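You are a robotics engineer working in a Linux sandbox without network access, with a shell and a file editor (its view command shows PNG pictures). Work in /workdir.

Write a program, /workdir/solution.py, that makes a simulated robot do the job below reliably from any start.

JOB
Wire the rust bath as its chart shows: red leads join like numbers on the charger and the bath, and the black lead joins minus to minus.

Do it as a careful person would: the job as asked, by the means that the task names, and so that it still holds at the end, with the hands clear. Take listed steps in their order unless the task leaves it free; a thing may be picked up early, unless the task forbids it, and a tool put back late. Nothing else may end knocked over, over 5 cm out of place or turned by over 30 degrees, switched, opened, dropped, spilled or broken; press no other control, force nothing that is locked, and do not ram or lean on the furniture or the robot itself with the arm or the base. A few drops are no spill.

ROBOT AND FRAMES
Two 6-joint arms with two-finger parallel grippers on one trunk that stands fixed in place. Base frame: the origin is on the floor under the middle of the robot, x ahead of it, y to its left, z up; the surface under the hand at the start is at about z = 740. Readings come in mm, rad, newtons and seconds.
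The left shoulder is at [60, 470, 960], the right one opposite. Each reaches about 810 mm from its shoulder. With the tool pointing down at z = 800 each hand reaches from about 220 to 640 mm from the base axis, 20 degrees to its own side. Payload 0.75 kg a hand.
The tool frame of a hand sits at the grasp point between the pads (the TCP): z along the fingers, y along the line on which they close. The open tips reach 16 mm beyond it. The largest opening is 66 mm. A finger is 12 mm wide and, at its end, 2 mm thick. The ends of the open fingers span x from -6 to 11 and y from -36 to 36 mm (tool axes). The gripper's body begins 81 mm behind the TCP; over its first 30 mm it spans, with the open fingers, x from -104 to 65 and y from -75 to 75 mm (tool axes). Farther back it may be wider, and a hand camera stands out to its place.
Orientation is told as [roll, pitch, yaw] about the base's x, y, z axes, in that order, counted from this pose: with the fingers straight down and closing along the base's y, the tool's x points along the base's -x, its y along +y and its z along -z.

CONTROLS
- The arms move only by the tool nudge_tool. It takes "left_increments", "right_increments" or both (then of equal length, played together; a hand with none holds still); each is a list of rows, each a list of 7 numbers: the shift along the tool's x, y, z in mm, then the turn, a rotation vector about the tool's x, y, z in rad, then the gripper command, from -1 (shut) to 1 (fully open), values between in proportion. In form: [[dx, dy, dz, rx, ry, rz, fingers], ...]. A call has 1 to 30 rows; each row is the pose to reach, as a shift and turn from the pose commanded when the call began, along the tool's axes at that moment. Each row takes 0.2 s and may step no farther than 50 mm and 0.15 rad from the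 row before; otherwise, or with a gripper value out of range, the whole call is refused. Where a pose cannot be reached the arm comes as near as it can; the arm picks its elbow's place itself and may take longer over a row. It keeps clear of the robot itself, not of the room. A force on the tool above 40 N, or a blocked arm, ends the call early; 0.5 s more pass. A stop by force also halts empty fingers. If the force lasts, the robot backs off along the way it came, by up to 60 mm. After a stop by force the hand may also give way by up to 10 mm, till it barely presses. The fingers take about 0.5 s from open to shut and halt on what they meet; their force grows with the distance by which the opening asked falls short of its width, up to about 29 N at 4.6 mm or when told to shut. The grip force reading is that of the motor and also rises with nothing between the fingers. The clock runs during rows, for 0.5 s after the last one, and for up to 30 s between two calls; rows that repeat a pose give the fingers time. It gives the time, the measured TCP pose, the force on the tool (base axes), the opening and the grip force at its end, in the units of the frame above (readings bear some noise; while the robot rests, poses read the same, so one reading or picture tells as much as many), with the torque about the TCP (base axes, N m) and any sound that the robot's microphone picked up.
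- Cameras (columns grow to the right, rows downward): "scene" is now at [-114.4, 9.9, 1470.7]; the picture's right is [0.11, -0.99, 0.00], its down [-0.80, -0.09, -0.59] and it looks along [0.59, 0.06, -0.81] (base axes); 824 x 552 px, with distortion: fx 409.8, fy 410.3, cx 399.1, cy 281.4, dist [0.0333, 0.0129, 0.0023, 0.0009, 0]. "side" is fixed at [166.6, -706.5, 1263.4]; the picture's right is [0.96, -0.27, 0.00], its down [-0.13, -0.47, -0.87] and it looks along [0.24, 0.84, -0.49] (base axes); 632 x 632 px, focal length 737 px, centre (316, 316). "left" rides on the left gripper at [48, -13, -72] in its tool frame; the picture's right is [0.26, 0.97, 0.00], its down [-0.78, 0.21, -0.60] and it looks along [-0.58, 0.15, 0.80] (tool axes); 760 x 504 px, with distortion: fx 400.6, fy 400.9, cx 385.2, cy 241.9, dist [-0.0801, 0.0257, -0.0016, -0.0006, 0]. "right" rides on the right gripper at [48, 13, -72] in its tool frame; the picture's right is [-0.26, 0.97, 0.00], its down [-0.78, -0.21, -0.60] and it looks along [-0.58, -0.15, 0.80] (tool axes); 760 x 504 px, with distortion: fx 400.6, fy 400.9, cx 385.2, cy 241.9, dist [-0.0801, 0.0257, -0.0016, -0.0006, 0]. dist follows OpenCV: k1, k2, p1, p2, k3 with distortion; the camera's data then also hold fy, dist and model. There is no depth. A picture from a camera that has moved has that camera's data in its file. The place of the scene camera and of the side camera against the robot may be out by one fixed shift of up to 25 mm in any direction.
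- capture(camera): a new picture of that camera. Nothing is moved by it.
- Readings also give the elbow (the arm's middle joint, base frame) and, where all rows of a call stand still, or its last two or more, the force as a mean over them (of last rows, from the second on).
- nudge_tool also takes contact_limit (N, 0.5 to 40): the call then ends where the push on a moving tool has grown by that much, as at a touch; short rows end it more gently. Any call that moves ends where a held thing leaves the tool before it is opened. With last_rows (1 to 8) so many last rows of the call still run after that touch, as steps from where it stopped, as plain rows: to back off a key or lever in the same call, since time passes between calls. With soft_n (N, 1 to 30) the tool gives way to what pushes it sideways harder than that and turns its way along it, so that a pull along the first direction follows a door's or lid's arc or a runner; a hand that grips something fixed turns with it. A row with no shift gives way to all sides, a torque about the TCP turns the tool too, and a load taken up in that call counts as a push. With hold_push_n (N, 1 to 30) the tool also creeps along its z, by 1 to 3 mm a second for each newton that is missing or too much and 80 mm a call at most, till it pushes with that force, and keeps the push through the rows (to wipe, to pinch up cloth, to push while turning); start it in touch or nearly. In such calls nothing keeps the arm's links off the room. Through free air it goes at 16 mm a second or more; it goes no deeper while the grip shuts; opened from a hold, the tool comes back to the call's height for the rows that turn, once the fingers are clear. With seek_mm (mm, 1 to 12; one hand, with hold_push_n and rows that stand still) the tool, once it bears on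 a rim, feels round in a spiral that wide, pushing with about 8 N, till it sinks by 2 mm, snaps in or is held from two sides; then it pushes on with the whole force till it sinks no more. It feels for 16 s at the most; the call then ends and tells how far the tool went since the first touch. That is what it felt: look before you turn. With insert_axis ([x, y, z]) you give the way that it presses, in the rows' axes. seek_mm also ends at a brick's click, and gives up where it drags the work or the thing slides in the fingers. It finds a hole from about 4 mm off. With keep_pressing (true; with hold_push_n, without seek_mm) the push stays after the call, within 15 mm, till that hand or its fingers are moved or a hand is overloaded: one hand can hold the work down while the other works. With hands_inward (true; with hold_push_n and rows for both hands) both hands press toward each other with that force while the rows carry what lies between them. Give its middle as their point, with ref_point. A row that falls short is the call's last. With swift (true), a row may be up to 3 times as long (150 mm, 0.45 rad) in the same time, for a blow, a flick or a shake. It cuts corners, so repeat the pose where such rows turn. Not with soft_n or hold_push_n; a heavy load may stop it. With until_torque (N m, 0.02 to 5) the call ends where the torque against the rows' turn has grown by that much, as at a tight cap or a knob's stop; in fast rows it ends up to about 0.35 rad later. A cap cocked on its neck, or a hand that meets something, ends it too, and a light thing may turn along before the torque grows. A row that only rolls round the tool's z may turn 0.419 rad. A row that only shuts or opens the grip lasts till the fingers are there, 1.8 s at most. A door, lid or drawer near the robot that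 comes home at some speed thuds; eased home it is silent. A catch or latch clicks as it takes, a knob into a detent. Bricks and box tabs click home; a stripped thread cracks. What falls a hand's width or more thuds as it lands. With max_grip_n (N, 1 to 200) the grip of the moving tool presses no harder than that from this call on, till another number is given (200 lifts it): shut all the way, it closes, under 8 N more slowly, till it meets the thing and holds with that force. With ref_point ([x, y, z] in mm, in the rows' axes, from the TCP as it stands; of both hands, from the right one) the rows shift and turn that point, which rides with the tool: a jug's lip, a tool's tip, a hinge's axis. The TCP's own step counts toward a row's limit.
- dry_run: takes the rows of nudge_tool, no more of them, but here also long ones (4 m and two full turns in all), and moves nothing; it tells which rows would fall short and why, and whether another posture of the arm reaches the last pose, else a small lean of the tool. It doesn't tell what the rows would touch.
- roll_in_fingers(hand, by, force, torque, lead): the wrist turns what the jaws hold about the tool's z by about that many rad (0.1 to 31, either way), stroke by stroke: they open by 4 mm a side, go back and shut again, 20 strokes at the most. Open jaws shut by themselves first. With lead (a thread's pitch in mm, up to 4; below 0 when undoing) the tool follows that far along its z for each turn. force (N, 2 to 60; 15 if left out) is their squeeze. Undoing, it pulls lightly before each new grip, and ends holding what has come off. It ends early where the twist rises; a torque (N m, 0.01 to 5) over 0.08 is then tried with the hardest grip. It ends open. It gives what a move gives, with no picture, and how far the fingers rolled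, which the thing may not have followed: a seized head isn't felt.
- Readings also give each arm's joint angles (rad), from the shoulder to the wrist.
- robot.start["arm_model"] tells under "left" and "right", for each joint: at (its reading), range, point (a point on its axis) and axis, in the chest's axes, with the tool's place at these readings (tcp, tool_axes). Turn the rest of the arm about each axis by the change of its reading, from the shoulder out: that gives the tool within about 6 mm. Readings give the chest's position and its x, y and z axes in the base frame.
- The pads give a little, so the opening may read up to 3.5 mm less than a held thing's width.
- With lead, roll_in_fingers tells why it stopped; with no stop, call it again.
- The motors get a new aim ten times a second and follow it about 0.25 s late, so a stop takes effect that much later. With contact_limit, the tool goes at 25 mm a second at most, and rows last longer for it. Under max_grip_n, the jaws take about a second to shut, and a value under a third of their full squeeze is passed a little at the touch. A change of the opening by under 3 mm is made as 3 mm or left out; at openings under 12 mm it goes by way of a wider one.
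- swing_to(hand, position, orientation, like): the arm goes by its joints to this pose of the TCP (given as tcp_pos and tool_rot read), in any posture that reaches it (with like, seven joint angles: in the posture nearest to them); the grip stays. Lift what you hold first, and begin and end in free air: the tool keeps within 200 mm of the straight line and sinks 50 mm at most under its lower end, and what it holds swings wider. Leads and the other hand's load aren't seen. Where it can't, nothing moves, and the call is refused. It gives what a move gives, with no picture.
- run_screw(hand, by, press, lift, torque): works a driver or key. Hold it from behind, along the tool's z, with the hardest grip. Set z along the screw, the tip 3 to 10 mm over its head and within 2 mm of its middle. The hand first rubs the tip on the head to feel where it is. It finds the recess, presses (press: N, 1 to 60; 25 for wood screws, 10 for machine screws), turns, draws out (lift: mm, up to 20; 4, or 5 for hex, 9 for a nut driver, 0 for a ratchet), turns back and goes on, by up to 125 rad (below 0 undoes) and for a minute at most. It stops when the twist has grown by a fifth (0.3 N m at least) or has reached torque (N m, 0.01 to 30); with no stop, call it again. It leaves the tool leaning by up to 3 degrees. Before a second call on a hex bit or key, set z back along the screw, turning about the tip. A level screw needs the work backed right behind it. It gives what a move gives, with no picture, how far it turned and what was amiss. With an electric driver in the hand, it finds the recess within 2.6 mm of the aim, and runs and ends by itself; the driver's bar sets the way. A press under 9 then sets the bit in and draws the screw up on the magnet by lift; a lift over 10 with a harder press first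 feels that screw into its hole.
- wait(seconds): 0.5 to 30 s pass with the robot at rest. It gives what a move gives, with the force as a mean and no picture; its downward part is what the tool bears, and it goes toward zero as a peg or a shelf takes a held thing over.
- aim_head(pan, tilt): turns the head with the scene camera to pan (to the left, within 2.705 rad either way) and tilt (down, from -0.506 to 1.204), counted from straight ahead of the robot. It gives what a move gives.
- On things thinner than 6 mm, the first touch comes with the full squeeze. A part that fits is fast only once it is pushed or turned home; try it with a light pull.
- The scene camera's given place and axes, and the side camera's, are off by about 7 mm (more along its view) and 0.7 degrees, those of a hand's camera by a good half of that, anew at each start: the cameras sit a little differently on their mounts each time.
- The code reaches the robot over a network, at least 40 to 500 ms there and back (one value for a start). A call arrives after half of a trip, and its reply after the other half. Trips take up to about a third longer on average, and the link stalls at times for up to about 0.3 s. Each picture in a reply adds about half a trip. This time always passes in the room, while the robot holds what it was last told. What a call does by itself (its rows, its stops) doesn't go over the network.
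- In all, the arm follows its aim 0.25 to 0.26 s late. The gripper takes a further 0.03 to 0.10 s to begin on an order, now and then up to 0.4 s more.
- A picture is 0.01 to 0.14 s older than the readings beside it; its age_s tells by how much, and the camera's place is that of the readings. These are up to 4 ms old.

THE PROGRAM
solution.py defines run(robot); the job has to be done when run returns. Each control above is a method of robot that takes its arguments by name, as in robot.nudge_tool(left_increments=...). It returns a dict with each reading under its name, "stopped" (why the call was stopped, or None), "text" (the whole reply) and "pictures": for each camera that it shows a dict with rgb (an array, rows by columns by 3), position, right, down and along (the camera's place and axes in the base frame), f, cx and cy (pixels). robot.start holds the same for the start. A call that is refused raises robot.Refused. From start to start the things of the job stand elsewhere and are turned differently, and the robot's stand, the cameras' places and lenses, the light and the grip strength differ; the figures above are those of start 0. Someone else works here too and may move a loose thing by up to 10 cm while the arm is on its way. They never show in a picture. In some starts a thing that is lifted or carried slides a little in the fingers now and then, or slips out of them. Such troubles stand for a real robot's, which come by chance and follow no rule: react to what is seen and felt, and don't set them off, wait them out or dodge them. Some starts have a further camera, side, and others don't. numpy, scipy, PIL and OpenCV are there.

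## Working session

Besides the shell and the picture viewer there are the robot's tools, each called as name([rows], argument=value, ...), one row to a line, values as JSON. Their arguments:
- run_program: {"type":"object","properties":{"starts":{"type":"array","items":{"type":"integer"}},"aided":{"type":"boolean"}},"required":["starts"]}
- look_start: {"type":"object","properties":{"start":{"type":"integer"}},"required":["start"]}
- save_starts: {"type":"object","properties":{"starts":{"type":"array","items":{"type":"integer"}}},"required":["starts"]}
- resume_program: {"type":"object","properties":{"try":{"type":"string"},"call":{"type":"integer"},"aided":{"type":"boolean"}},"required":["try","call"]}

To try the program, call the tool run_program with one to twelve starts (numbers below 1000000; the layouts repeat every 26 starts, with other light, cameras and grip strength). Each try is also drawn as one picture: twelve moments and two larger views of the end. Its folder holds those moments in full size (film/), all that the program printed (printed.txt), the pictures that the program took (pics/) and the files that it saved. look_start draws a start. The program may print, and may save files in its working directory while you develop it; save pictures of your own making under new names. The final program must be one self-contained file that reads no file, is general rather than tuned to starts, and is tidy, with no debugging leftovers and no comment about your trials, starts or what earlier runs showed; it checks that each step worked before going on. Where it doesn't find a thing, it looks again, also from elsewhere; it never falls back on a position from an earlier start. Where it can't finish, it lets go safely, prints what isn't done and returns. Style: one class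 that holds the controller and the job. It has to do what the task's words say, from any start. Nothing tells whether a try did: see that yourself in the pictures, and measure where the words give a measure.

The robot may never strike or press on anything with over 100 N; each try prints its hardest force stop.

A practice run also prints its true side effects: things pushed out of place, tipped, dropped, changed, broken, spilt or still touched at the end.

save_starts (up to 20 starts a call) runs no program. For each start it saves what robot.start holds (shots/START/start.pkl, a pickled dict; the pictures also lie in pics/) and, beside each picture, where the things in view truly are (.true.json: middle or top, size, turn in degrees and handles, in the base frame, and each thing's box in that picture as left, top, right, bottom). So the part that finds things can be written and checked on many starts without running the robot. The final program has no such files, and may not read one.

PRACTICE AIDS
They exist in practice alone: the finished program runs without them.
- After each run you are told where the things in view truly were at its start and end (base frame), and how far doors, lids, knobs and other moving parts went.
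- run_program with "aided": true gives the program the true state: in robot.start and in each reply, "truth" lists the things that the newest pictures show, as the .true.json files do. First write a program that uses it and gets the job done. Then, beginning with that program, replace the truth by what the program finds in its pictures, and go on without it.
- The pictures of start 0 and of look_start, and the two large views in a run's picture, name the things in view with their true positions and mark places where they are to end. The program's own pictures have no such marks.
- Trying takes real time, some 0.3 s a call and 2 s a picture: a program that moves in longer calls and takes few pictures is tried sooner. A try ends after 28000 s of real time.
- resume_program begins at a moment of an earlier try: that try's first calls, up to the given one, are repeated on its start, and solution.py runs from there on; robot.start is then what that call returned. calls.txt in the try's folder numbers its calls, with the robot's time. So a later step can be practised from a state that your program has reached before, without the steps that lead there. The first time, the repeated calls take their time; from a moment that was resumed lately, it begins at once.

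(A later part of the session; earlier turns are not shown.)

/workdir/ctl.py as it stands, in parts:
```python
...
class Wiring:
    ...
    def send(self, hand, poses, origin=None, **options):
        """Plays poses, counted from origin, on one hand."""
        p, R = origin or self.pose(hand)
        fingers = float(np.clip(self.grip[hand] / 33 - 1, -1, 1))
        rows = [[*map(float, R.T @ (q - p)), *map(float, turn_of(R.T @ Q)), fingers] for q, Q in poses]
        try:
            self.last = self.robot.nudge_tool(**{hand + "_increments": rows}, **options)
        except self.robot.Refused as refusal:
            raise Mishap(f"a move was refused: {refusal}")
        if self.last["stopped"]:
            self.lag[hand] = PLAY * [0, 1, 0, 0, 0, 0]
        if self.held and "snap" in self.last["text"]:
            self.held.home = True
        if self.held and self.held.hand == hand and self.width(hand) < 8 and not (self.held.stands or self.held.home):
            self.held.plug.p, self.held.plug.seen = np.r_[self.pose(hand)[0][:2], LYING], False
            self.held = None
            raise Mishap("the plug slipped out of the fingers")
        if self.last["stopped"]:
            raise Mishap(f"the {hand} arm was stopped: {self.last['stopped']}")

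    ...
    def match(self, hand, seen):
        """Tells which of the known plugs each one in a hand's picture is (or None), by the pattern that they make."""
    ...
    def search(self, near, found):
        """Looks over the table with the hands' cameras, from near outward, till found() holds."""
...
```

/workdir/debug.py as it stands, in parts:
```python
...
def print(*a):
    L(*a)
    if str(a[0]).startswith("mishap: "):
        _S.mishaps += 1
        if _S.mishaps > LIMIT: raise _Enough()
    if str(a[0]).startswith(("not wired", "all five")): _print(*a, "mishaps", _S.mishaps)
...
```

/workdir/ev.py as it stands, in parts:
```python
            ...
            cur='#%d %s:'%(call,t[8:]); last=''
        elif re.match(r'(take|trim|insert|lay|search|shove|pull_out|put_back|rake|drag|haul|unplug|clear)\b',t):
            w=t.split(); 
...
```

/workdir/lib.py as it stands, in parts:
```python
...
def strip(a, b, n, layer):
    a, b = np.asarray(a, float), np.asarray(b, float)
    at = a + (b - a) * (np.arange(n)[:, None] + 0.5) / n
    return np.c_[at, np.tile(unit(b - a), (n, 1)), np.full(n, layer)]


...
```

run_program(starts=[0,3,6,7,9,12,20,1,17,11,15,22], aided=true)

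```text
start 0: the program ran to its end; ended at 1066 s after 816 calls; force stops 0; side effects: none; picture: runs/033_start0/film.png
truly, at the start (base frame, mm): red lead middle [229.0, 30.0, 743.0]; red banana plug middle [233.0, 299.0, 747.0], turned 178.0 degrees; red banana plug middle [225.0, -239.0, 747.0], turned 177.0 degrees; red lead middle [272.0, 58.0, 743.0]; red banana plug middle [269.0, 327.0, 747.0], turned 179.0 degrees; red banana plug middle [276.0, -211.0, 747.0], turned 179.0 degrees; red lead middle [352.0, 27.0, 743.0]; red banana plug middle [352.0, 296.0, 747.0], turned -180.0 degrees; red banana plug middle [352.0, -242.0, 747.0], turned 180.0 degrees; red lead middle [417.0, 65.0, 743.0]; red banana plug middle [427.0, 333.0, 747.0], turned 176.0 degrees; red banana plug middle [406.0, -204.0, 747.0], turned 176.0 degrees; black lead middle [319.0, 6.0, 743.0]; black banana plug middle [316.0, 275.0, 747.0], turned 179.0 degrees; black banana plug middle [322.0, -263.0, 747.0], turned 179.0 degrees; grey rust bath middle [516.0, -92.0, 793.0], turned -90.0 degrees
truly, at the end (base frame, mm): red lead middle [469.0, 92.0, 877.0]; red banana plug middle [498.0, 243.0, 831.0], turned 23.0 degrees; red banana plug middle [570.0, -12.0, 858.0], turned 173.0 degrees; red lead middle [471.0, 51.0, 854.0]; red banana plug middle [501.0, 205.0, 831.0], turned 2.0 degrees; red banana plug middle [480.0, -8.0, 857.0], turned 87.0 degrees; red lead middle [506.0, -26.0, 876.0]; red banana plug middle [504.0, 167.0, 831.0], turned 2.0 degrees; red banana plug middle [564.0, -184.0, 857.0], turned 114.0 degrees; red lead middle [450.0, -29.0, 850.0]; red banana plug middle [507.0, 129.0, 832.0], turned -4.0 degrees; red banana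 plug middle [474.0, -180.0, 857.0], turned -157.0 degrees; black lead middle [464.0, -22.0, 850.0]; black banana plug middle [510.0, 91.0, 831.0], turned -4.0 degrees; black banana plug middle [492.0, -95.0, 857.0], turned 159.0 degrees; grooved sheave middle [515.0, -615.0, 748.0], turned -90.0 degrees
all five leads are plugged in mishaps 0

start 3: the program ran to its end; ended at 999 s after 630 calls; force stops 0; side effects: none; picture: runs/033_start3/film.png
truly, at the start (base frame, mm): red lead middle [286.0, 76.0, 743.0]; red banana plug middle [300.0, 344.0, 747.0], turned 176.0 degrees; red banana plug middle [272.0, -193.0, 747.0], turned 175.0 degrees; red lead middle [336.0, 75.0, 743.0]; red banana plug middle [336.0, 344.0, 747.0], turned -180.0 degrees; red banana plug middle [336.0, -194.0, 747.0], turned 180.0 degrees; red lead middle [402.0, 77.0, 743.0]; red banana plug middle [402.0, 346.0, 747.0], turned -180.0 degrees; red banana plug middle [402.0, -192.0, 747.0], turned 180.0 degrees; red lead middle [435.0, 85.0, 743.0]; red banana plug middle [435.0, 354.0, 747.0], turned -180.0 degrees; red banana plug middle [435.0, -184.0, 747.0], turned 180.0 degrees; black lead middle [369.0, 80.0, 743.0]; black banana plug middle [369.0, 349.0, 747.0], turned -180.0 degrees; black banana plug middle [369.0, -189.0, 747.0], turned 180.0 degrees; grey rust bath middle [545.0, -32.0, 793.0], turned -90.0 degrees
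truly, at the end (base frame, mm): red lead middle [503.0, 142.0, 843.0]; red banana plug middle [510.0, 294.0, 832.0], turned -18.0 degrees; red banana plug middle [580.0, 49.0, 853.0], turned -47.0 degrees; red lead middle [479.0, 110.0, 843.0]; red banana plug middle [510.0, 256.0, 831.0], turned -4.0 degrees; red banana plug middle [518.0, 51.0, 858.0], turned 157.0 degrees; red lead middle [444.0, 52.0, 802.0]; red banana plug middle [510.0, 218.0, 832.0], turned -3.0 degrees; red banana plug middle [401.0, -173.0, 747.0], turned -174.0 degrees; red lead middle [479.0, 47.0, 814.0]; red banana plug middle [511.0, 180.0, 831.0], turned -2.0 degrees; red banana plug middle [441.0, -171.0, 748.0], turned 7.0 degrees; black lead middle [465.0, 26.0, 809.0]; black banana plug middle [511.0, 142.0, 831.0], turned -2.0 degrees; black banana plug middle [385.0, -194.0, 747.0], turned -6.0 degrees; blue charger middle [527.0, 218.0, 780.0], turned -90.0 degrees
gave up

start 6: the program ran to its end; ended at 871 s after 554 calls; force stops 0; side effects: none; picture: runs/033_start6/film.png
truly, at the start (base frame, mm): red lead middle [238.0, -7.0, 743.0]; red banana plug middle [240.0, 262.0, 747.0], turned 178.0 degrees; red banana plug middle [236.0, -276.0, 747.0], turned 178.0 degrees; red lead middle [280.0, -34.0, 743.0]; red banana plug middle [274.0, 235.0, 747.0], turned 180.0 degrees; red banana plug middle [286.0, -303.0, 747.0], turned 179.0 degrees; red lead middle [352.0, -23.0, 743.0]; red banana plug middle [352.0, 246.0, 747.0], turned -180.0 degrees; red banana plug middle [352.0, -292.0, 747.0], turned 180.0 degrees; red lead middle [422.0, -28.0, 743.0]; red banana plug middle [431.0, 241.0, 747.0], turned 177.0 degrees; red banana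 plug middle [413.0, -297.0, 747.0], turned 176.0 degrees; black lead middle [319.0, -20.0, 743.0]; black banana plug middle [319.0, 249.0, 747.0], turned -180.0 degrees; black banana plug middle [319.0, -289.0, 747.0], turned 180.0 degrees; blue charger middle [533.0, 120.0, 780.0], turned -90.0 degrees
truly, at the end (base frame, mm): red lead middle [442.0, 35.0, 805.0]; red banana plug middle [517.0, 197.0, 831.0], turned 0.0 degrees; red banana plug middle [300.0, -150.0, 748.0], turned 147.0 degrees; red lead middle [491.0, 10.0, 854.0]; red banana plug middle [516.0, 159.0, 831.0], turned -3.0 degrees; red banana plug middle [499.0, -43.0, 863.0], turned 159.0 degrees; red lead middle [440.0, -45.0, 806.0]; red banana plug middle [516.0, 121.0, 831.0], turned -3.0 degrees; red banana plug middle [344.0, -260.0, 748.0], turned 168.0 degrees; red lead middle [451.0, -90.0, 802.0]; red banana plug middle [516.0, 83.0, 831.0], turned -27.0 degrees; red banana plug middle [407.0, -307.0, 748.0], turned -171.0 degrees; black lead middle [436.0, -112.0, 803.0]; black banana plug middle [516.0, 44.0, 831.0], turned 2.0 degrees; black banana plug middle [300.0, -309.0, 748.0], turned 157.0 degrees; blue charger middle [533.0, 120.0, 780.0], turned -90.0 degrees
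gave up

start 7: the program ran to its end; ended at 1813 s after 1322 calls; force stops 0; side effects: none; picture: runs/033_start7/film.png
truly, at the start (base frame, mm): red lead middle [302.0, 92.0, 743.0]; red banana plug middle [298.0, 361.0, 747.0], turned 180.0 degrees; red banana plug middle [306.0, -177.0, 747.0], turned 179.0 degrees; red lead middle [336.0, 75.0, 743.0]; red banana plug middle [336.0, 344.0, 747.0], turned -180.0 degrees; red banana plug middle [336.0, -194.0, 747.0], turned 180.0 degrees; red lead middle [402.0, 77.0, 743.0]; red banana plug middle [402.0, 346.0, 747.0], turned -180.0 degrees; red banana plug middle [402.0, -192.0, 747.0], turned 180.0 degrees; red lead middle [476.0, 120.0, 743.0]; red banana plug middle [493.0, 388.0, 748.0], turned 111.0 degrees; red banana plug middle [459.0, -148.0, 747.0], turned 175.0 degrees; black lead middle [368.0, 67.0, 743.0]; black banana plug middle [367.0, 336.0, 747.0], turned 179.0 degrees; black banana plug middle [369.0, -202.0, 747.0], turned 178.0 degrees; blue charger middle [547.0, 225.0, 780.0], turned -85.0 degrees
truly, at the end (base frame, mm): red lead middle [537.0, 119.0, 866.0]; red banana plug middle [524.0, 299.0, 831.0], turned -6.0 degrees; red banana plug middle [625.0, 61.0, 857.0], turned 61.0 degrees; red lead middle [524.0, 115.0, 855.0]; red banana plug middle [527.0, 261.0, 832.0], turned -3.0 degrees; red banana plug middle [535.0, 61.0, 857.0], turned -177.0 degrees; red lead middle [549.0, 39.0, 866.0]; red banana plug middle [530.0, 223.0, 831.0], turned -2.0 degrees; red banana plug middle [625.0, -111.0, 857.0], turned 137.0 degrees; red lead middle [528.0, 98.0, 871.0]; red banana plug middle [533.0, 186.0, 831.0], turned 8.0 degrees; red banana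 plug middle [535.0, -111.0, 857.0], turned 68.0 degrees; black lead middle [525.0, 15.0, 855.0]; black banana plug middle [536.0, 148.0, 831.0], turned -3.0 degrees; black banana plug middle [550.0, -24.0, 858.0], turned 134.0 degrees; blue charger middle [547.0, 225.0, 780.0], turned -85.0 degrees
all five leads are plugged in mishaps 5

start 9: the program ran to its end; ended at 1360 s after 1016 calls; force stops 0; side effects: none; picture: runs/033_start9/film.png
truly, at the start (base frame, mm): red lead middle [295.0, 57.0, 743.0]; red banana plug middle [303.0, 325.0, 747.0], turned 177.0 degrees; red banana plug middle [288.0, -212.0, 747.0], turned 176.0 degrees; red lead middle [331.0, 30.0, 743.0]; red banana plug middle [337.0, 299.0, 747.0], turned 177.0 degrees; red banana plug middle [326.0, -239.0, 747.0], turned 177.0 degrees; red lead middle [402.0, 27.0, 743.0]; red banana plug middle [402.0, 296.0, 747.0], turned -180.0 degrees; red banana plug middle [402.0, -242.0, 747.0], turned 180.0 degrees; red lead middle [435.0, 35.0, 743.0]; red banana plug middle [435.0, 304.0, 747.0], turned -180.0 degrees; red banana plug middle [435.0, -234.0, 747.0], turned 180.0 degrees; black lead middle [367.0, 31.0, 743.0]; black banana plug middle [370.0, 300.0, 747.0], turned 178.0 degrees; black banana plug middle [364.0, -238.0, 747.0], turned 177.0 degrees; blue charger middle [525.0, 168.0, 780.0], turned -90.0 degrees
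truly, at the end (base frame, mm): red lead middle [517.0, 82.0, 895.0]; red banana plug middle [508.0, 244.0, 831.0], turned -8.0 degrees; red banana plug middle [611.0, 14.0, 857.0], turned 175.0 degrees; red lead middle [494.0, 59.0, 843.0]; red banana plug middle [508.0, 206.0, 831.0], turned -12.0 degrees; red banana plug middle [521.0, 16.0, 858.0], turned 152.0 degrees; red lead middle [464.0, -5.0, 808.0]; red banana plug middle [508.0, 168.0, 831.0], turned -2.0 degrees; red banana plug middle [402.0, -227.0, 748.0], turned 171.0 degrees; red lead middle [449.0, -30.0, 784.0]; red banana plug middle [508.0, 130.0, 831.0], turned -34.0 degrees; red banana plug middle [437.0, -264.0, 748.0], turned 5.0 degrees; black lead middle [412.0, -33.0, 808.0]; black banana plug middle [508.0, 92.0, 831.0], turned 2.0 degrees; black banana plug middle [215.0, -118.0, 689.0], turned -146.0 degrees; blue charger middle [525.0, 168.0, 780.0], turned -90.0 degrees
gave up

start 12: the program ran to its end; ended at 1314 s after 849 calls; force stops 0; side effects: none; picture: runs/033_start12/film.png
truly, at the start (base frame, mm): red lead middle [238.0, -18.0, 743.0]; red banana plug middle [238.0, 251.0, 747.0], turned 179.0 degrees; red banana plug middle [239.0, -287.0, 747.0], turned 178.0 degrees; red lead middle [286.0, -25.0, 743.0]; red banana plug middle [286.0, 244.0, 747.0], turned -180.0 degrees; red banana plug middle [286.0, -294.0, 747.0], turned 180.0 degrees; red lead middle [352.0, -23.0, 743.0]; red banana plug middle [352.0, 246.0, 747.0], turned -180.0 degrees; red banana plug middle [352.0, -292.0, 747.0], turned 180.0 degrees; red lead middle [409.0, -22.0, 743.0]; red banana plug middle [388.0, 246.0, 747.0], turned -177.0 degrees; red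 banana plug middle [429.0, -290.0, 747.0], turned -178.0 degrees; black lead middle [319.0, -20.0, 743.0]; black banana plug middle [319.0, 249.0, 747.0], turned -180.0 degrees; black banana plug middle [319.0, -289.0, 747.0], turned 180.0 degrees; blue charger middle [506.0, 121.0, 780.0], turned -92.0 degrees
truly, at the end (base frame, mm): red lead middle [466.0, 57.0, 877.0]; red banana plug middle [492.0, 197.0, 831.0], turned 16.0 degrees; red banana plug middle [579.0, -37.0, 857.0], turned 152.0 degrees; red lead middle [475.0, 12.0, 857.0]; red banana plug middle [490.0, 159.0, 831.0], turned -11.0 degrees; red banana plug middle [489.0, -38.0, 857.0], turned 157.0 degrees; red lead middle [514.0, -66.0, 875.0]; red banana plug middle [489.0, 121.0, 831.0], turned -8.0 degrees; red banana plug middle [580.0, -209.0, 857.0], turned 120.0 degrees; red lead middle [476.0, -69.0, 861.0]; red banana plug middle [488.0, 83.0, 831.0], turned -32.0 degrees; red banana plug middle [490.0, -210.0, 858.0], turned -179.0 degrees; black lead middle [482.0, -89.0, 855.0]; black banana plug middle [487.0, 45.0, 831.0], turned -1.0 degrees; black banana plug middle [505.0, -124.0, 857.0], turned 113.0 degrees; grooved sheave middle [515.0, -665.0, 748.0], turned -90.0 degrees
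all five leads are plugged in mishaps 1

start 20: the program ran to its end; ended at 1525 s after 1027 calls; force stops 0; side effects: none; picture: runs/033_start20/film.png
truly, at the start (base frame, mm): red lead middle [275.0, 155.0, 743.0]; red banana plug middle [269.0, 424.0, 747.0], turned 180.0 degrees; red banana plug middle [281.0, -114.0, 747.0], turned 179.0 degrees; red lead middle [326.0, 141.0, 743.0]; red banana plug middle [323.0, 410.0, 747.0], turned 179.0 degrees; red banana plug middle [329.0, -128.0, 747.0], turned 179.0 degrees; red lead middle [462.0, 123.0, 743.0]; red banana plug middle [472.0, 397.0, 747.0], turned 167.0 degrees; red banana plug middle [494.0, -141.0, 747.0], turned 180.0 degrees; red lead middle [420.0, 124.0, 743.0]; red banana plug middle [416.0, 393.0, 747.0], turned -180.0 degrees; red banana plug middle [425.0, -145.0, 747.0], turned 179.0 degrees; black lead middle [363.0, 105.0, 743.0]; black banana plug middle [365.0, 374.0, 747.0], turned 178.0 degrees; black banana plug middle [362.0, -164.0, 747.0], turned 178.0 degrees; grey rust bath middle [551.0, 28.0, 793.0], turned -93.0 degrees
truly, at the end (base frame, mm): red lead middle [544.0, 207.0, 860.0]; red banana plug middle [562.0, 350.0, 831.0], turned 6.0 degrees; red banana plug middle [609.0, 111.0, 857.0], turned 147.0 degrees; red lead middle [511.0, 182.0, 842.0]; red banana plug middle [560.0, 312.0, 831.0], turned -7.0 degrees; red banana plug middle [519.0, 116.0, 857.0], turned 158.0 degrees; red lead middle [479.0, 88.0, 832.0]; red banana plug middle [556.0, 236.0, 831.0], turned -30.0 degrees; red banana plug middle [510.0, -56.0, 857.0], turned -161.0 degrees; red lead middle [530.0, 97.0, 863.0]; red banana plug middle [558.0, 274.0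, 831.0], turned -3.0 degrees; red banana plug middle [600.0, -61.0, 857.0], turned 3.0 degrees; black lead middle [493.0, 81.0, 841.0]; black banana plug middle [554.0, 198.0, 832.0], turned -10.0 degrees; black banana plug middle [530.0, 29.0, 857.0], turned -141.0 degrees; grooved sheave middle [565.0, -515.0, 748.0], turned -90.0 degrees
all five leads are plugged in mishaps 2

start 1: the program ran to its end; ended at 1346 s after 999 calls; force stops 0; side effects: none; picture: runs/033_start1/film.png
truly, at the start (base frame, mm): red lead middle [280.0, 95.0, 743.0]; red banana plug middle [287.0, 364.0, 747.0], turned 177.0 degrees; red banana plug middle [273.0, -174.0, 747.0], turned 177.0 degrees; red lead middle [335.0, 100.0, 743.0]; red banana plug middle [333.0, 369.0, 747.0], turned 179.0 degrees; red banana plug middle [337.0, -169.0, 747.0], turned 179.0 degrees; red lead middle [402.0, 127.0, 743.0]; red banana plug middle [402.0, 396.0, 747.0], turned -180.0 degrees; red banana plug middle [402.0, -142.0, 747.0], turned 180.0 degrees; red lead middle [442.0, 127.0, 743.0]; red banana plug middle [444.0, 396.0, 747.0], turned 178.0 degrees; red banana plug middle [441.0, -142.0, 747.0], turned 178.0 degrees; black lead middle [369.0, 130.0, 743.0]; black banana plug middle [369.0, 399.0, 747.0], turned -180.0 degrees; black banana plug middle [369.0, -139.0, 747.0], turned 180.0 degrees; grey rust bath middle [556.0, 21.0, 793.0], turned -92.0 degrees
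truly, at the end (base frame, mm): red lead middle [544.0, 190.0, 862.0]; red banana plug middle [530.0, 348.0, 831.0], turned -1.0 degrees; red banana plug middle [611.0, 107.0, 857.0], turned 163.0 degrees; red lead middle [496.0, 162.0, 847.0]; red banana plug middle [537.0, 310.0, 831.0], turned -1.0 degrees; red banana plug middle [521.0, 112.0, 857.0], turned 134.0 degrees; red lead middle [539.0, 85.0, 878.0]; red banana plug middle [544.0, 273.0, 832.0], turned 0.0 degrees; red banana plug middle [603.0, -64.0, 857.0], turned 120.0 degrees; red lead middle [525.0, 52.0, 869.0]; red banana plug middle [551.0, 236.0, 831.0], turned -20.0 degrees; red banana plug middle [512.0, -60.0, 857.0], turned 110.0 degrees; black lead middle [509.0, 104.0, 847.0]; black banana plug middle [558.0, 198.0, 831.0], turned 9.0 degrees; black banana plug middle [532.0, 25.0, 858.0], turned -180.0 degrees; grooved sheave middle [565.0, -515.0, 748.0], turned -90.0 degrees
all five leads are plugged in mishaps 1

start 17: the program ran to its end; ended at 1143 s after 865 calls; force stops 0; side effects: none; picture: runs/033_start17/film.png
truly, at the start (base frame, mm): red lead middle [323.0, 68.0, 743.0]; red banana plug middle [321.0, 337.0, 747.0], turned 179.0 degrees; red banana plug middle [326.0, -201.0, 747.0], turned 179.0 degrees; red lead middle [386.0, 66.0, 743.0]; red banana plug middle [386.0, 335.0, 747.0], turned 179.0 degrees; red banana plug middle [386.0, -203.0, 747.0], turned 178.0 degrees; red lead middle [452.0, 77.0, 743.0]; red banana plug middle [452.0, 346.0, 747.0], turned -180.0 degrees; red banana plug middle [452.0, -192.0, 747.0], turned 180.0 degrees; red lead middle [508.0, 50.0, 743.0]; red banana plug middle [485.0, 317.0, 747.0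], turned -176.0 degrees; red banana plug middle [532.0, -218.0, 747.0], turned -177.0 degrees; black lead middle [419.0, 80.0, 743.0]; black banana plug middle [419.0, 349.0, 747.0], turned -180.0 degrees; black banana plug middle [419.0, -189.0, 747.0], turned 180.0 degrees; blue charger middle [585.0, 226.0, 780.0], turned -88.0 degrees
truly, at the end (base frame, mm): red lead middle [588.0, 119.0, 869.0]; red banana plug middle [565.0, 301.0, 831.0], turned -2.0 degrees; red banana plug middle [666.0, 58.0, 857.0], turned 119.0 degrees; red lead middle [558.0, 112.0, 853.0]; red banana plug middle [566.0, 263.0, 831.0], turned -7.0 degrees; red banana plug middle [576.0, 58.0, 857.0], turned 159.0 degrees; red lead middle [588.0, 36.0, 877.0]; red banana plug middle [568.0, 225.0, 831.0], turned -1.0 degrees; red banana plug middle [667.0, -114.0, 857.0], turned 145.0 degrees; red lead middle [552.0, 28.0, 857.0]; red banana plug middle [569.0, 187.0, 831.0], turned -32.0 degrees; red banana plug middle [576.0, -115.0, 857.0], turned -156.0 degrees; black lead middle [560.0, 18.0, 854.0]; black banana plug middle [570.0, 149.0, 831.0], turned -3.0 degrees; black banana plug middle [591.0, -28.0, 857.0], turned 153.0 degrees; blue charger middle [584.0, 226.0, 780.0], turned -88.0 degrees
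all five leads are plugged in mishaps 0

start 11: the program ran to its end; ended at 1417 s after 856 calls; force stops 0; side effects: none; picture: runs/033_start11/film.png
truly, at the start (base frame, mm): red lead middle [305.0, 1.0, 743.0]; red banana plug middle [304.0, 270.0, 747.0], turned 179.0 degrees; red banana plug middle [306.0, -268.0, 747.0], turned 178.0 degrees; red lead middle [336.0, 25.0, 743.0]; red banana plug middle [336.0, 294.0, 747.0], turned -180.0 degrees; red banana plug middle [336.0, -244.0, 747.0], turned 180.0 degrees; red lead middle [402.0, 27.0, 743.0]; red banana plug middle [402.0, 296.0, 747.0], turned -180.0 degrees; red banana plug middle [402.0, -242.0, 747.0], turned 180.0 degrees; red lead middle [440.0, 53.0, 743.0]; red banana plug middle [445.0, 322.0, 747.0], turned 178.0 degrees; red banana plug middle [435.0, -216.0, 747.0], turned 177.0 degrees; black lead middle [369.0, 30.0, 743.0]; black banana plug middle [369.0, 299.0, 747.0], turned -180.0 degrees; black banana plug middle [369.0, -239.0, 747.0], turned 180.0 degrees; blue charger middle [538.0, 178.0, 780.0], turned -89.0 degrees
truly, at the end (base frame, mm): red lead middle [532.0, 96.0, 877.0]; red banana plug middle [520.0, 254.0, 832.0], turned -7.0 degrees; red banana plug middle [602.0, 23.0, 857.0], turned 178.0 degrees; red lead middle [493.0, 81.0, 847.0]; red banana plug middle [520.0, 216.0, 831.0], turned -5.0 degrees; red banana plug middle [512.0, 19.0, 857.0], turned 151.0 degrees; red lead middle [530.0, -1.0, 868.0]; red banana plug middle [521.0, 178.0, 832.0], turned -9.0 degrees; red banana plug middle [609.0, -149.0, 857.0], turned 119.0 degrees; red lead middle [489.0, 0.0, 868.0]; red banana plug middle [521.0, 140.0, 831.0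], turned -27.0 degrees; red banana plug middle [519.0, -152.0, 857.0], turned -108.0 degrees; black lead middle [484.0, 22.0, 874.0]; black banana plug middle [522.0, 102.0, 831.0], turned 3.0 degrees; black banana plug middle [530.0, -66.0, 857.0], turned -101.0 degrees; grooved sheave middle [565.0, -615.0, 748.0], turned -90.0 degrees
all five leads are plugged in mishaps 0

start 15: the program ran to its end; ended at 2344 s after 1372 calls; force stops 0; side effects: none; picture: runs/033_start15/film.png
truly, at the start (base frame, mm): red lead middle [235.0, 9.0, 743.0]; red banana plug middle [244.0, 278.0, 747.0], turned 177.0 degrees; red banana plug middle [227.0, -260.0, 747.0], turned 176.0 degrees; red lead middle [282.0, 30.0, 743.0]; red banana plug middle [284.0, 299.0, 747.0], turned 178.0 degrees; red banana plug middle [279.0, -239.0, 747.0], turned 178.0 degrees; red lead middle [352.0, 27.0, 743.0]; red banana plug middle [352.0, 296.0, 747.0], turned -180.0 degrees; red banana plug middle [352.0, -242.0, 747.0], turned 180.0 degrees; red lead middle [404.0, 64.0, 743.0]; red banana plug middle [454.0, 320.0, 748.0], turned -6.0 degrees; red banana plug middle [394.0, -214.0, 748.0], turned 174.0 degrees; black lead middle [320.0, 15.0, 743.0]; black banana plug middle [321.0, 284.0, 747.0], turned 179.0 degrees; black banana plug middle [320.0, -254.0, 747.0], turned 178.0 degrees; blue charger middle [482.0, 168.0, 780.0], turned -85.0 degrees
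truly, at the end (base frame, mm): red lead middle [445.0, 92.0, 866.0]; red banana plug middle [458.0, 242.0, 832.0], turned -3.0 degrees; red banana plug middle [555.0, 4.0, 857.0], turned -168.0 degrees; red lead middle [453.0, 50.0, 856.0]; red banana plug middle [461.0, 204.0, 831.0], turned -15.0 degrees; red banana plug middle [466.0, 1.0, 857.0], turned 153.0 degrees; red lead middle [497.0, -33.0, 875.0]; red banana plug middle [465.0, 166.0, 831.0], turned -7.0 degrees; red banana plug middle [562.0, -168.0, 857.0], turned 96.0 degrees; red lead middle [442.0, -12.0, 841.0]; red banana plug middle [468.0, 129.0, 831.0], turned -14.0 degrees; red banana plug middle [471.0, -171.0, 857.0], turned -99.0 degrees; black lead middle [480.0, -57.0, 868.0]; black banana plug middle [471.0, 91.0, 831.0], turned 13.0 degrees; black banana plug middle [484.0, -84.0, 857.0], turned 91.0 degrees; grooved sheave middle [515.0, -615.0, 748.0], turned -90.0 degrees
all five leads are plugged in mishaps 4

start 22: the program ran to its end; ended at 1056 s after 765 calls; force stops 2, the hardest at 41 N; side effects: rb lead2 a is still touched; picture: runs/033_start22/film.png
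truly, at the start (base frame, mm): red lead middle [298.0, -24.0, 743.0]; red banana plug middle [300.0, 245.0, 747.0], turned 178.0 degrees; red banana plug middle [297.0, -293.0, 747.0], turned 178.0 degrees; red lead middle [336.0, -25.0, 743.0]; red banana plug middle [336.0, 244.0, 747.0], turned -180.0 degrees; red banana plug middle [336.0, -294.0, 747.0], turned 180.0 degrees; red lead middle [402.0, -23.0, 743.0]; red banana plug middle [402.0, 246.0, 747.0], turned -180.0 degrees; red banana plug middle [402.0, -292.0, 747.0], turned 180.0 degrees; red lead middle [435.0, -15.0, 743.0]; red banana plug middle [435.0, 254.0, 747.0], turned -180.0 degrees; red banana plug middle [435.0, -284.0, 747.0], turned 180.0 degrees; black lead middle [369.0, -20.0, 743.0]; black banana plug middle [369.0, 249.0, 747.0], turned -180.0 degrees; black banana plug middle [369.0, -289.0, 747.0], turned 180.0 degrees; blue charger middle [557.0, 125.0, 780.0], turned -71.0 degrees
truly, at the end (base frame, mm): red lead middle [297.0, -24.0, 743.0]; red banana plug middle [299.0, 245.0, 747.0], turned 180.0 degrees; red banana plug middle [297.0, -293.0, 747.0], turned 180.0 degrees; red lead middle [336.0, -26.0, 743.0]; red banana plug middle [320.0, 242.0, 748.0], turned 12.0 degrees; red banana plug middle [336.0, -294.0, 747.0], turned 180.0 degrees; red lead middle [358.0, -52.0, 759.0]; red banana plug middle [446.0, 130.0, 801.0], turned 53.0 degrees; red banana plug middle [396.0, -309.0, 748.0], turned 9.0 degrees; red lead middle [497.0, -36.0, 805.0]; red banana plug middle [553.0, 84.0, 831.0], turned 11.0 degrees; red banana plug middle [445.0, -263.0, 748.0], turned -4.0 degrees; black lead middle [479.0, -28.0, 795.0]; black banana plug middle [566.0, 48.0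, 831.0], turned -16.0 degrees; black banana plug middle [377.0, -229.0, 748.0], turned -62.0 degrees; blue charger middle [557.0, 125.0, 780.0], turned -71.0 degrees
gave up
```

```bash
cd /workdir; cp ctl.py ctl_v7.py; cp geo.py geo_v7.py; cp dev.py dev_v7.py; cp vis.py vis_v7.py; sed -i "s/|sweep//; s/(take|trim|insert|lay|search|shove|pull_out|put_back|rake|drag|haul|unplug|clear)/(take|insert|lay|search|shove|pull_out|put_back|rake|sweep)/" ev.py; python3 ev.py 033 40 | sed 's/ SNAP z8[35][1278]/ OK/; s/the plug //; s/charger /c/; s/bath /b/' | cut -c1-220 | grep -v -E "^#[0-9]+ [cb][a-z0-9]+: T[lr][RK]\[[-0-9 ]+\] I[cb][a-z0-9]+#[0-9]+ (sweep )?p( p)?( shove)? OK$"
```

```text
== runs/033_start0
#431 b1: TrR[268 -122] Ib1#451 p pull_out sweep p p OK
#711 b4: rake
#730 b4: TrR[347 -212] Ib4#762 p p OK all five leads are plugged in
== runs/033_start1
#356 b2: TlR[390 -71] Ib2#390 sweep p shove pull_out sweep p !!#524 does not sit well in the fingers put_back pull_out lay
#880 b4: pickrR[460 -106] lay
#912 b4: TrR[400 -79] Ib4#961 p OK all five leads are plugged in
== runs/033_start11
#615 b3: TrR[377 -206] Ib3#647 p p pull_out sweep p OK
#747 b4: pickrR[426 -210] lay
#780 b4: TrR[356 -196] Ib4#816 p OK all five leads are plugged in
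== runs/033_start12
#4 cminus: TlK[307 234] Icminus#39 p p pull_out p p OK
#268 c2: TlR[275 229] Ic2#285 p p pull_out p OK
#531 b1: TrR[284 -158] Ib1#551 !!#552 slipped out of the fingers
#743 b4: rake
#768 b4: TrR[345 -281] Ib4#808 p OK all five leads are plugged in
== runs/033_start15
#465 b1: TrR[295 -125] Ib1#486 p p pull_out p p pull_out sweep p shove pull_out sweep p OK
#793 b3: TrR[366 -213] !!#844 does not take its place in the finge put_back pull_out lay
#866 b3: TrR[278 -177] !!#918 does not take its place in the finge put_back pull_out lay
#946 b3: TrR[359 -88] Ib3#985 !!#1003 the right hand does not see the bath put_back pull_out lay
#1032 b3: TrR[340 -84] !!#1089 does not take its place in the finge put_back pull_out lay
#1221 b4: rake
#1245 b4: TrR[357 -193] Ib4#1284 p p pull_out p shove OK all five leads are plugged in
== runs/033_start17
#216 c2: TlR[404 298] Ic2#232 p shove pull_out sweep p OK
#401 b2: pickrR[427 -128] lay
#782 b4: TrR[545 -222] Ib4#821 p OK all five leads are plugged in
== runs/033_start20
#66 c4: TlR[489 413] Ic4#101 p shove pull_out sweep p shove OK
#228 c3: pickrR[443 -129] lay
#608 bminus: TrK[392 -89] !!#650 does not take its place in the finge put_back pull_out lay
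#675 bminus: TrK[389 -76] !!#722 does not take its place in the finge put_back pull_out lay
#942 b4: TrR[512 -129] Ib4#974 p p OK all five leads are plugged in
== runs/033_start22
#4 cminus: TlK[350 248] !!#56 does not take its place in the finge put_back pull_out lay
#84 cminus: TlK[365 268] !!#95 the left arm was stopped: stopped in row 2 (l
#99 cminus: TlK[365 268] !!#113 the left arm was stopped: stopped in row 3 (l
#117 cminus: TlK[367 265] Icminus#134 sweep p p pull_out sweep p p pull_out sweep p OK
#316 c4: search picklR[428 242] lay
#352 c4: TlR[331 192] Ic4#367 p p pull_out p OK
#451 c3: TlR[388 243] !!#502 does not take its place in the finge put_back pull_out lay
#522 c3: TlR[340 179] !!#541 slipped out of the fingers
#545 c3: TlR[338 183] !!#600 does not take its place in the finge put_back pull_out lay
#626 c3: TlR[344 178] !!#680 does not take its place in the finge put_back pull_out lay
#709 c3: TlR[369 154] !!#765 does not take its place in the finge
== runs/033_start3
#75 c4: picklR[461 342] lay
#314 c1: TlR[326 333] Ic1#334 p shove pull_out sweep p OK
#556 b1: TlR[338 -65] Ib1#574 p shove !!#613 the left arm fell short put_back pull_out !!#620 slipped out of the fingers
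#624 b1: rake !!#624 is out of the hands' reach
#625 b1: rake !!#625 is out of the hands' reach
#626 b1: rake !!#626 is out of the hands' reach
#627 b1: rake !!#627 is out of the hands' reach
#628 b1: rake !!#628 is out of the hands' reach
#629 b1: rake !!#629 is out of the hands' reach
#630 b1: rake !!#630 is out of the hands' reach
== runs/033_start6
#342 b2: TrR[354 -203] Ib2#391 p p pull_out !!#453 does not sit well in the fingers put_back pull_out !!#461 the right arm was stopped: stopped in row 3 ( put_back pull_out !!#466 the right arm was stopped: stopped in ro
#470 b2: TlR[555 115] !!#473 is not where it was
#475 b2: TlR[555 153] !!#478 is not where it was
#481 b2: picklR[556 192] !!#485 is not where it was
#489 b2: search !!#532 a plug is nowhere to be seen
#534 b2: picklR[556 192] !!#538 is not where it was
#542 b2: picklR[555 153] !!#546 is not where it was
#550 b2: picklR[555 115] !!#554 is not where it was
== runs/033_start7
#60 c4: TlR[500 374] Ic4#96 !!#99 does not sit well in the fingers put_back lay
#118 c4: TlR[359 272] !!#170 does not take its place in the finge put_back pull_out lay
#197 c4: TlR[326 391] !!#249 does not take its place in the finge put_back pull_out lay
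#372 c3: TlR[409 333] Ic3#401 p p pull_out p pull_out sweep p shove OK
#544 c2: TlR[340 329] Ic2#560 p pull_out p shove OK
#824 b1: TlR[362 -52] Ib1#844 sweep !!#890 has turned in the fingers put_back pull_out lay
#1126 b4: rake
#1149 b4: picklR[408 28] lay
#1175 b4: picklR[392 24] lay
#1205 b4: TrR[325 7] !!#1236 slipped out of the fingers
#1240 b4: TrR[335 -78] Ib4#1278 p OK all five leads are plugged in
== runs/033_start9
#519 bminus: TrK[366 -259] !!#568 does not take its place in the finge put_back pull_out lay
#595 bminus: TrK[363 -190] !!#648 does not take its place in the finge put_back pull_out lay
#676 bminus: TrK[349 -212] !!#725 does not take its place in the finge put_back pull_out lay
#752 bminus: search TrK[248 -93] !!#808 does not take its place in the finge put_back pull_out lay
#831 bminus: TrK[298 -208] !!#875 does not take its place in the finge put_back pull_out lay
#900 bminus: TrK[336 -228] !!#949 does not take its place in the finge put_back pull_out lay
#970 bminus: search !!#1014 a plug is nowhere to be seen
#1016 bminus: rake !!#1016 is out of the hands' reach
```

```bash
cd /workdir; cat > t25.py <<'E'
import sys,glob,re,numpy as np
# per take with trim: style, contact, gauge after the lift and after each press
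for d in sorted(glob.glob('runs/'+sys.argv[1]+'*')):
    L=[l.strip() for l in open(d+'/log.txt')]; out=None; call=0
    for i,t in enumerate(L):
        m=re.match(r'#(\d+)',t)
        if m: call=int(m.group(1))
        if t.startswith('take') and t.endswith('True'): out=['%s#%d'%(d[14:],call),t.split()[1][0]+t.split('plug')[1][0]]; n=0
        if out is None: continue
        if t.startswith('lower'):
            r=next((x for x in L[i+1:] if x.startswith(('= ','!!'))),''); a=[int(float(x)) for x in re.search(r'R\[(.*?)\]',t).group(1).split()]
            xy=re.search(r'\[(.*?)\]',t).group(1).split(); n+=1
            out.append(('| ' if n>1 else '')+'(%d,%d h%d r%d l%d) c%s'%(float(xy[0]),float(xy[1]),a[0],a[1],a[2],r[2:-1]))
        if t.startswith('held True'):
            w=t.replace('[',' ').replace(']',' ').split(); out.append('[%.0f,%.0f %s]'%(float(w[4]),float(w[6]),w[8][:2]))
        if t.startswith(('insert','!!')):
            if n>1 and (len(sys.argv)<3 or t[0]=='!' or n>2): print(*out,'FAIL' if t[0]=='!' else '')
            out=None
E
python3 t25.py 033
```

```text
0#56 lR (427,325 h-91 r0 l0) c1.8 [2,12 89] | (384,267 h-120 r0 l45) c2.2 [4,12 58] 
0#132 lR (352,288 h-89 r0 l0) c1.2 [2,12 89] | (328,229 h-96 r0 l45) c4.7 [4,12 59] 
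0#207 lR (269,318 h-88 r0 l0) c1.6 [2,14 88] | (301,259 h-84 r0 l45) c2.6 [5,13 58] 
0#280 lR (235,291 h-90 r-14 l0) c1.4 [2,11 91] | (263,230 h-84 r0 l45) c2.3 [4,13 58] 
0#352 rR (296,-155 h72 r0 l0) c2.3 [3,14 88] | (326,-118 h96 r0 l45) c1.8 [6,14 56] 
0#566 rK (320,-252 h79 r0 l0) c5.5 [3,13 88] | (314,-215 h84 r0 l45) c3.0 [5,13 60] 
0#640 rR (354,-202 h76 r-14 l0) c2.4 [0,14 88] | (334,-151 h96 r0 l45) c5.1 [3,13 56] 
0#730 rR (354,-205 h70 r-14 l0) c2.4 [3,14 89] | (334,-189 h96 r0 l45) c1.7 [5,15 57] 
1#4 lK (369,392 h-92 r0 l0) c4.9 [2,12 89] | (312,294 h-84 r0 l45) c-0.6 [4,12 58] 
1#75 lR (441,391 h-91 r14 l0) c1.8 [0,12 88] | (377,326 h-84 r0 l45) c-0.5 [3,12 55] 
1#159 lR (401,390 h-89 r7 l0) c1.5 [2,11 89] | (378,325 h-84 r0 l45) c-0.6 [3,11 60] 
1#356 lR (363,-65 h70 r-7 l18) c2.3 [-2,12 71] | (316,43 h72 r0 l45) c0.3 [0,8 49] 
1#642 lR (335,4 h50 r0 l0) c1.5 [2,16 89] | (339,47 h60 r0 l45) c1.1 [3,15 48] 
1#738 rK (365,-108 h97 r0 l0) c6.5 [3,14 91] | (361,-93 h120 r0 l45) c10.1 [5,14 57] 
1#809 rR (398,-106 h103 r-7 l0) c1.7 [1,12 92] | (349,-29 h144 r0 l45) c6.9 [3,10 58] 
1#912 rR (372,-77 h90 r0 l0) c2.9 [0,13 93] | (403,-82 h132 r0 l45) c10.4 [3,12 65] | (350,-46 h144 r0 l45) c8.4 [4,11 58] 
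11#4 lK (370,290 h-92 r0 l0) c5.3 [3,13 91] | (369,263 h-108 r0 l45) c3.1 [5,13 57] 
11#79 lR (444,312 h-92 r14 l0) c1.2 [3,13 91] | (378,254 h-96 r0 l45) c6.1 [5,14 57] 
11#149 lR (402,287 h-91 r7 l0) c1.0 [2,11 91] | (378,233 h-96 r0 l45) c3.0 [3,12 59] 
11#237 lR (337,286 h-91 r0 l0) c2.2 [1,14 90] | (363,234 h-96 r0 l45) c2.9 [4,13 56] 
11#364 rR (353,-163 h76 r0 l0) c2.5 [3,13 91] | (313,-74 h120 r0 l45) c5.5 [5,13 57] 
11#455 rR (346,-114 h70 r0 l0) c2.2 [3,15 91] | (334,-53 h132 r0 l45) c6.3 [6,14 56] 
11#537 rK (377,-232 h85 r0 l0) c8.4 [4,14 91] | (357,-208 h84 r0 l45) c4.7 [6,14 57] 
11#615 rR (391,-214 h103 r-7 l0) c1.9 [2,12 91] | (362,-150 h96 r0 l45) c5.6 [4,12 59] 
11#780 rR (371,-203 h91 r0 l0) c2.0 [1,14 89] | (334,-156 h84 r0 l45) c7.8 [4,14 57] 
12#4 lK (318,246 h-89 r0 l0) c3.4 [4,10 90] | (262,176 h-84 r0 l45) c3.8 [6,10 61] 
12#125 lR (385,244 h-84 r14 l0) c0.9 [3,12 90] | (329,176 h-84 r0 l45) c3.9 [6,12 56] 
12#198 lR (349,244 h-88 r7 l0) c1.2 [2,11 89] | (328,191 h-84 r0 l45) c3.8 [4,10 57] 
12#358 lR (239,249 h-89 r-14 l0) c0.6 [3,11 91] | (261,200 h-84 r0 l45) c3.8 [5,11 57] 
12#430 rR (321,-180 h65 r0 l0) c2.1 [-0,12 88] | (332,-158 h84 r0 l45) c1.8 [2,11 59] 
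12#613 rK (307,-299 h75 r0 l0) c5.0 [2,13 88] | (304,-263 h72 r0 l45) c0.6 [4,12 58] 
12#768 rR (350,-269 h84 r0 l0) c1.6 [-1,12 89] | (344,-250 h96 r0 l45) c1.8 [1,12 58] 
15#4 lK (320,274 h-95 r7 l0) c4.0 [-1,11 90] | (361,174 h-120 r0 l45) c5.7 [2,8 56] 
15#74 lR (452,312 h-100 r7 l0) c0.7 [-1,10 93] | (325,232 h-96 r0 l45) c7.4 [1,9 58] 
15#147 lR (350,283 h-97 r7 l0) c0.8 [-1,11 90] | (319,218 h-96 r0 l45) c3.7 [1,9 58] 
15#284 lR (246,272 h-96 r-7 l0) c1.5 [1,11 91] | (271,202 h-84 r0 l45) c2.5 [3,10 58] 
15#361 rR (301,-162 h67 r0 l0) c1.7 [3,12 88] | (311,-126 h84 r0 l45) c-0.8 [5,12 61] 
15#715 rK (311,-276 h75 r0 l0) c4.4 [2,13 88] | (297,-215 h72 r0 l45) c0.4 [4,13 60] 
15#793 rR (341,-211 h85 r-7 l0) c1.4 [6,12 89] | (316,-148 h84 r0 l45) c7.6 [7,15 66] | (368,-158 h132 r0 l45) c-1.7 [8,13 65] FAIL
15#866 rR (256,-173 h94 r7 l0) c-2.0 [3,8 10] | (291,-86 h108 r0 l45) c10.4 [5,10 68] | (233,-96 h48 r0 l45) c-2.4 [5,9 68] FAIL
15#946 rR (332,-90 h141 r0 l0) c-2.0 [2,16 10] | (358,-51 h156 r0 l45) c-2.6 [9,15 61] 
15#1032 rR (315,-86 h144 r0 l0) c0.4 [4,10 78] | (360,-6 h156 r0 l45) c2.6 [4,9 64] | (382,-113 h168 r0 l45) c-2.0 [5,9 62] FAIL
15#1111 rR (346,-156 h162 r0 l0) c1.0 [3,13 91] | (358,-141 h-156 r0 l45) c10.2 [5,12 65] | (380,-154 h-168 r0 l45) c-0.1 [5,11 59] 
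15#1245 rR (335,-193 h54 r0 l0) c1.6 [3,13 88] | (317,-187 h84 r0 l45) c9.8 [5,14 59] 
17#4 lK (420,343 h-94 r0 l0) c5.3 [2,13 89] | (360,286 h-96 r0 l45) c5.1 [4,13 59] 
17#79 lR (484,313 h-87 r19 l0) c2.8 [2,13 92] | (414,251 h-96 r0 l45) c8.5 [4,14 54] 
17#148 lR (451,341 h-93 r7 l0) c2.8 [1,13 89] | (419,287 h-96 r0 l45) c5.1 [2,12 56] 
17#512 lR (383,-27 h53 r-14 l0) c2.3 [1,14 87] | (390,-15 h60 r0 l45) c2.8 [3,11 53] 
17#591 rK (407,-202 h73 r0 l0) c4.4 [2,11 88] | (405,-173 h96 r0 l45) c-2.6 [4,10 56] 
17#701 rR (441,-165 h85 r0 l0) c2.9 [1,12 86] | (466,-123 h132 r0 l45) c-2.3 [4,10 56] 
17#782 rR (526,-193 h87 r-14 l0) c1.3 [3,15 10] | (460,-159 h120 r0 l45) c-1.6 [7,15 49] 
20#66 lR (470,390 h-84 r14 l0) c1.4 [1,13 86] | (438,323 h-120 r0 l45) c-2.5 [4,12 54] 
20#257 lR (420,436 h-55 r0 l0) c1.8 [1,12 87] | (409,419 h-84 r0 l45) c-2.7 [3,11 56] 
20#389 lR (271,417 h-86 r-7 l0) c1.4 [1,12 87] | (297,355 h-96 r0 l45) c-2.5 [3,12 56] 
20#608 rK (375,-94 h94 r-7 l0) c4.9 [3,11 91] | (372,-97 h120 r0 l45) c8.1 [4,12 62] | (402,-112 h120 r0 l45) c8.4 [4,11 62] FAIL
20#675 rK (369,-83 h120 r0 l0) c4.7 [3,11 10] | (365,-12 h156 r0 l45) c10.1 [5,11 64] | (337,-54 h132 r0 l45) c8.5 [5,11 64] FAIL
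20#745 lK (392,-76 h156 r0 l39) c2.1 [3,9 68] | (419,12 h156 r0 l45) c0.3 [3,8 57] 
20#843 rR (303,-98 h61 r0 l0) c2.6 [3,13 89] | (383,-14 h156 r0 l45) c10.8 [6,12 59] 
20#942 rR (486,-134 h100 r-19 l0) c1.4 [1,13 90] | (415,-76 h144 r0 l45) c8.9 [3,13 55] 
22#4 lK (367,237 h-87 r0 l0) c5.0 [3,14 87] | (359,200 h-120 r0 l45) c-1.1 [4,16 64] | (433,126 h-132 r0 l45) c2.9 [4,14 63] FAIL
22#451 lR (403,233 h-89 r7 l0) c2.2 [4,13 85] | (391,192 h-108 r0 l45) c10.3 [4,13 65] | (365,191 h-84 r0 l45) c-2.3 [4,14 65] FAIL
22#545 lR (351,171 h-65 r0 l0) c0.9 [2,13 10] | (407,116 h-120 r0 l45) c11.5 [7,14 65] | (342,107 h-108 r0 l45) c0.3 [6,14 66] FAIL
22#626 lR (353,159 h-91 r0 l39) c-0.0 [6,12 74] | (419,156 h-120 r0 l45) c-1.3 [6,11 72] | (409,61 h-144 r0 l45) c0.4 [6,11 72] FAIL
22#709 lR (365,145 h-168 r0 l39) c-1.0 [5,11 72] | (359,117 h156 r0 l45) c-3.1 [5,11 65] | (426,130 h168 r0 l45) c-3.1 [6,10 65] FAIL
3#4 lK (368,343 h-97 r7 l0) c5.5 [1,12 93] | (362,306 h-120 r0 l45) c11.1 [3,10 59] 
3#110 lR (358,309 h-76 r0 l0) c2.1 [1,13 93] | (345,241 h-84 r0 l45) c10.5 [4,12 56] 
3#184 lR (401,341 h-96 r7 l0) c2.3 [-0,11 92] | (366,284 h-96 r0 l45) c11.2 [2,10 57] 
3#459 rR (355,-116 h80 r0 l0) c2.0 [3,13 92] | (348,-85 h120 r0 l45) c7.4 [5,13 58] 
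6#4 lK (320,242 h-97 r0 l0) c5.2 [0,13 93] | (306,189 h-72 r0 l45) c3.9 [3,10 55] 
6#78 lR (429,230 h-98 r14 l0) c1.6 [-2,12 93] | (387,163 h-108 r0 l45) c8.8 [1,10 55] 
6#270 lR (242,258 h-98 r-7 l0) c1.7 [-2,12 91] | (267,199 h-84 r0 l45) c4.4 [1,9 57] 
6#342 rR (327,-196 h64 r0 l0) c2.6 [1,13 90] | (338,-157 h72 r0 l45) c8.8 [1,14 68] | (283,-116 h36 r0 l45) c5.3 [3,11 57] 
7#60 lR (493,383 h-96 r0 l0) c2.9 [2,15 11] | (377,309 h-96 r0 l45) c5.8 [8,16 57] 
7#118 lR (349,283 h3 r0 l0) c-2.1 [3,12 10] | (354,283 h72 r0 l45) c2.0 [8,13 65] | (341,272 h-60 r0 l45) c5.6 [7,14 68] FAIL
7#197 lR (317,400 h-36 r0 l0) c-0.8 [1,11 10] | (319,400 h-60 r0 l45) c5.5 [4,13 65] | (309,414 h-12 r0 l45) c4.5 [4,12 65] FAIL
7#276 lR (316,411 h-34 r0 l0) c1.7 [0,12 89] | (392,391 h24 r0 l45) c2.7 [3,11 62] | (298,416 h-60 r0 l45) c5.1 [2,12 59] 
7#372 lR (401,343 h-90 r7 l0) c2.4 [0,13 89] | (377,286 h-96 r0 l45) c5.9 [2,13 59] 
7#725 lR (366,-90 h65 r-14 l18) c2.5 [-3,14 73] | (316,-33 h72 r0 l45) c5.8 [1,9 44] 
7#1055 rR (395,-141 h77 r-7 l0) c2.3 [1,12 90] | (399,-112 h120 r0 l45) c3.1 [3,12 56] 
7#1240 rR (325,-69 h82 r0 l0) c1.2 [3,16 89] | (322,-61 h132 r0 l45) c8.4 [5,16 51] 
9#4 lK (371,295 h-92 r0 l0) c4.2 [1,13 92] | (315,222 h-84 r0 l45) c8.0 [3,13 56] 
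9#77 lR (433,299 h-90 r19 l0) c1.7 [-0,12 92] | (371,223 h-96 r0 l45) c5.3 [2,11 49] 
9#149 lR (401,292 h-91 r7 l0) c1.8 [1,12 91] | (370,215 h-96 r0 l45) c5.4 [3,11 57] 
9#334 rR (351,-153 h67 r0 l0) c2.3 [1,13 89] | (391,-118 h132 r0 l45) c-0.4 [4,11 56] 
9#439 rR (327,-100 h66 r0 l0) c2.2 [2,15 88] | (369,-68 h132 r0 l45) c2.7 [4,13 53] 
9#519 rK (358,-251 h77 r0 l0) c5.1 [3,14 88] | (357,-224 h72 r0 l45) c2.3 [5,14 63] | (312,-194 h72 r0 l45) c3.1 [6,14 62] FAIL
9#595 rK (349,-177 h89 r0 l39) c3.7 [4,12 69] | (315,-116 h108 r0 l45) c1.0 [5,11 64] | (390,-138 h108 r0 l45) c0.2 [5,11 65] FAIL
9#676 rK (334,-200 h99 r0 l39) c4.0 [3,11 67] | (280,-161 h96 r0 l45) c2.3 [4,11 63] | (385,-251 h96 r0 l45) c5.5 [4,11 64] FAIL
9#762 rK (249,-92 h67 r14 l0) c4.5 [4,10 10] | (301,-136 h36 r0 l45) c6.3 [6,11 70] | (297,-88 h108 r0 l45) c1.3 [6,11 68] FAIL
9#831 rK (293,-196 h48 r0 l39) c4.3 [4,11 73] | (337,-201 h-24 r0 l45) c7.3 [4,10 69] | (292,-171 h-24 r0 l45) c7.6 [4,10 68] FAIL
9#900 rK (326,-215 h67 r0 l39) c4.0 [5,12 72] | (365,-221 h132 r0 l45) c0.8 [6,11 67] | (396,-115 h120 r0 l45) c-0.0 [6,11 66] FAIL
```

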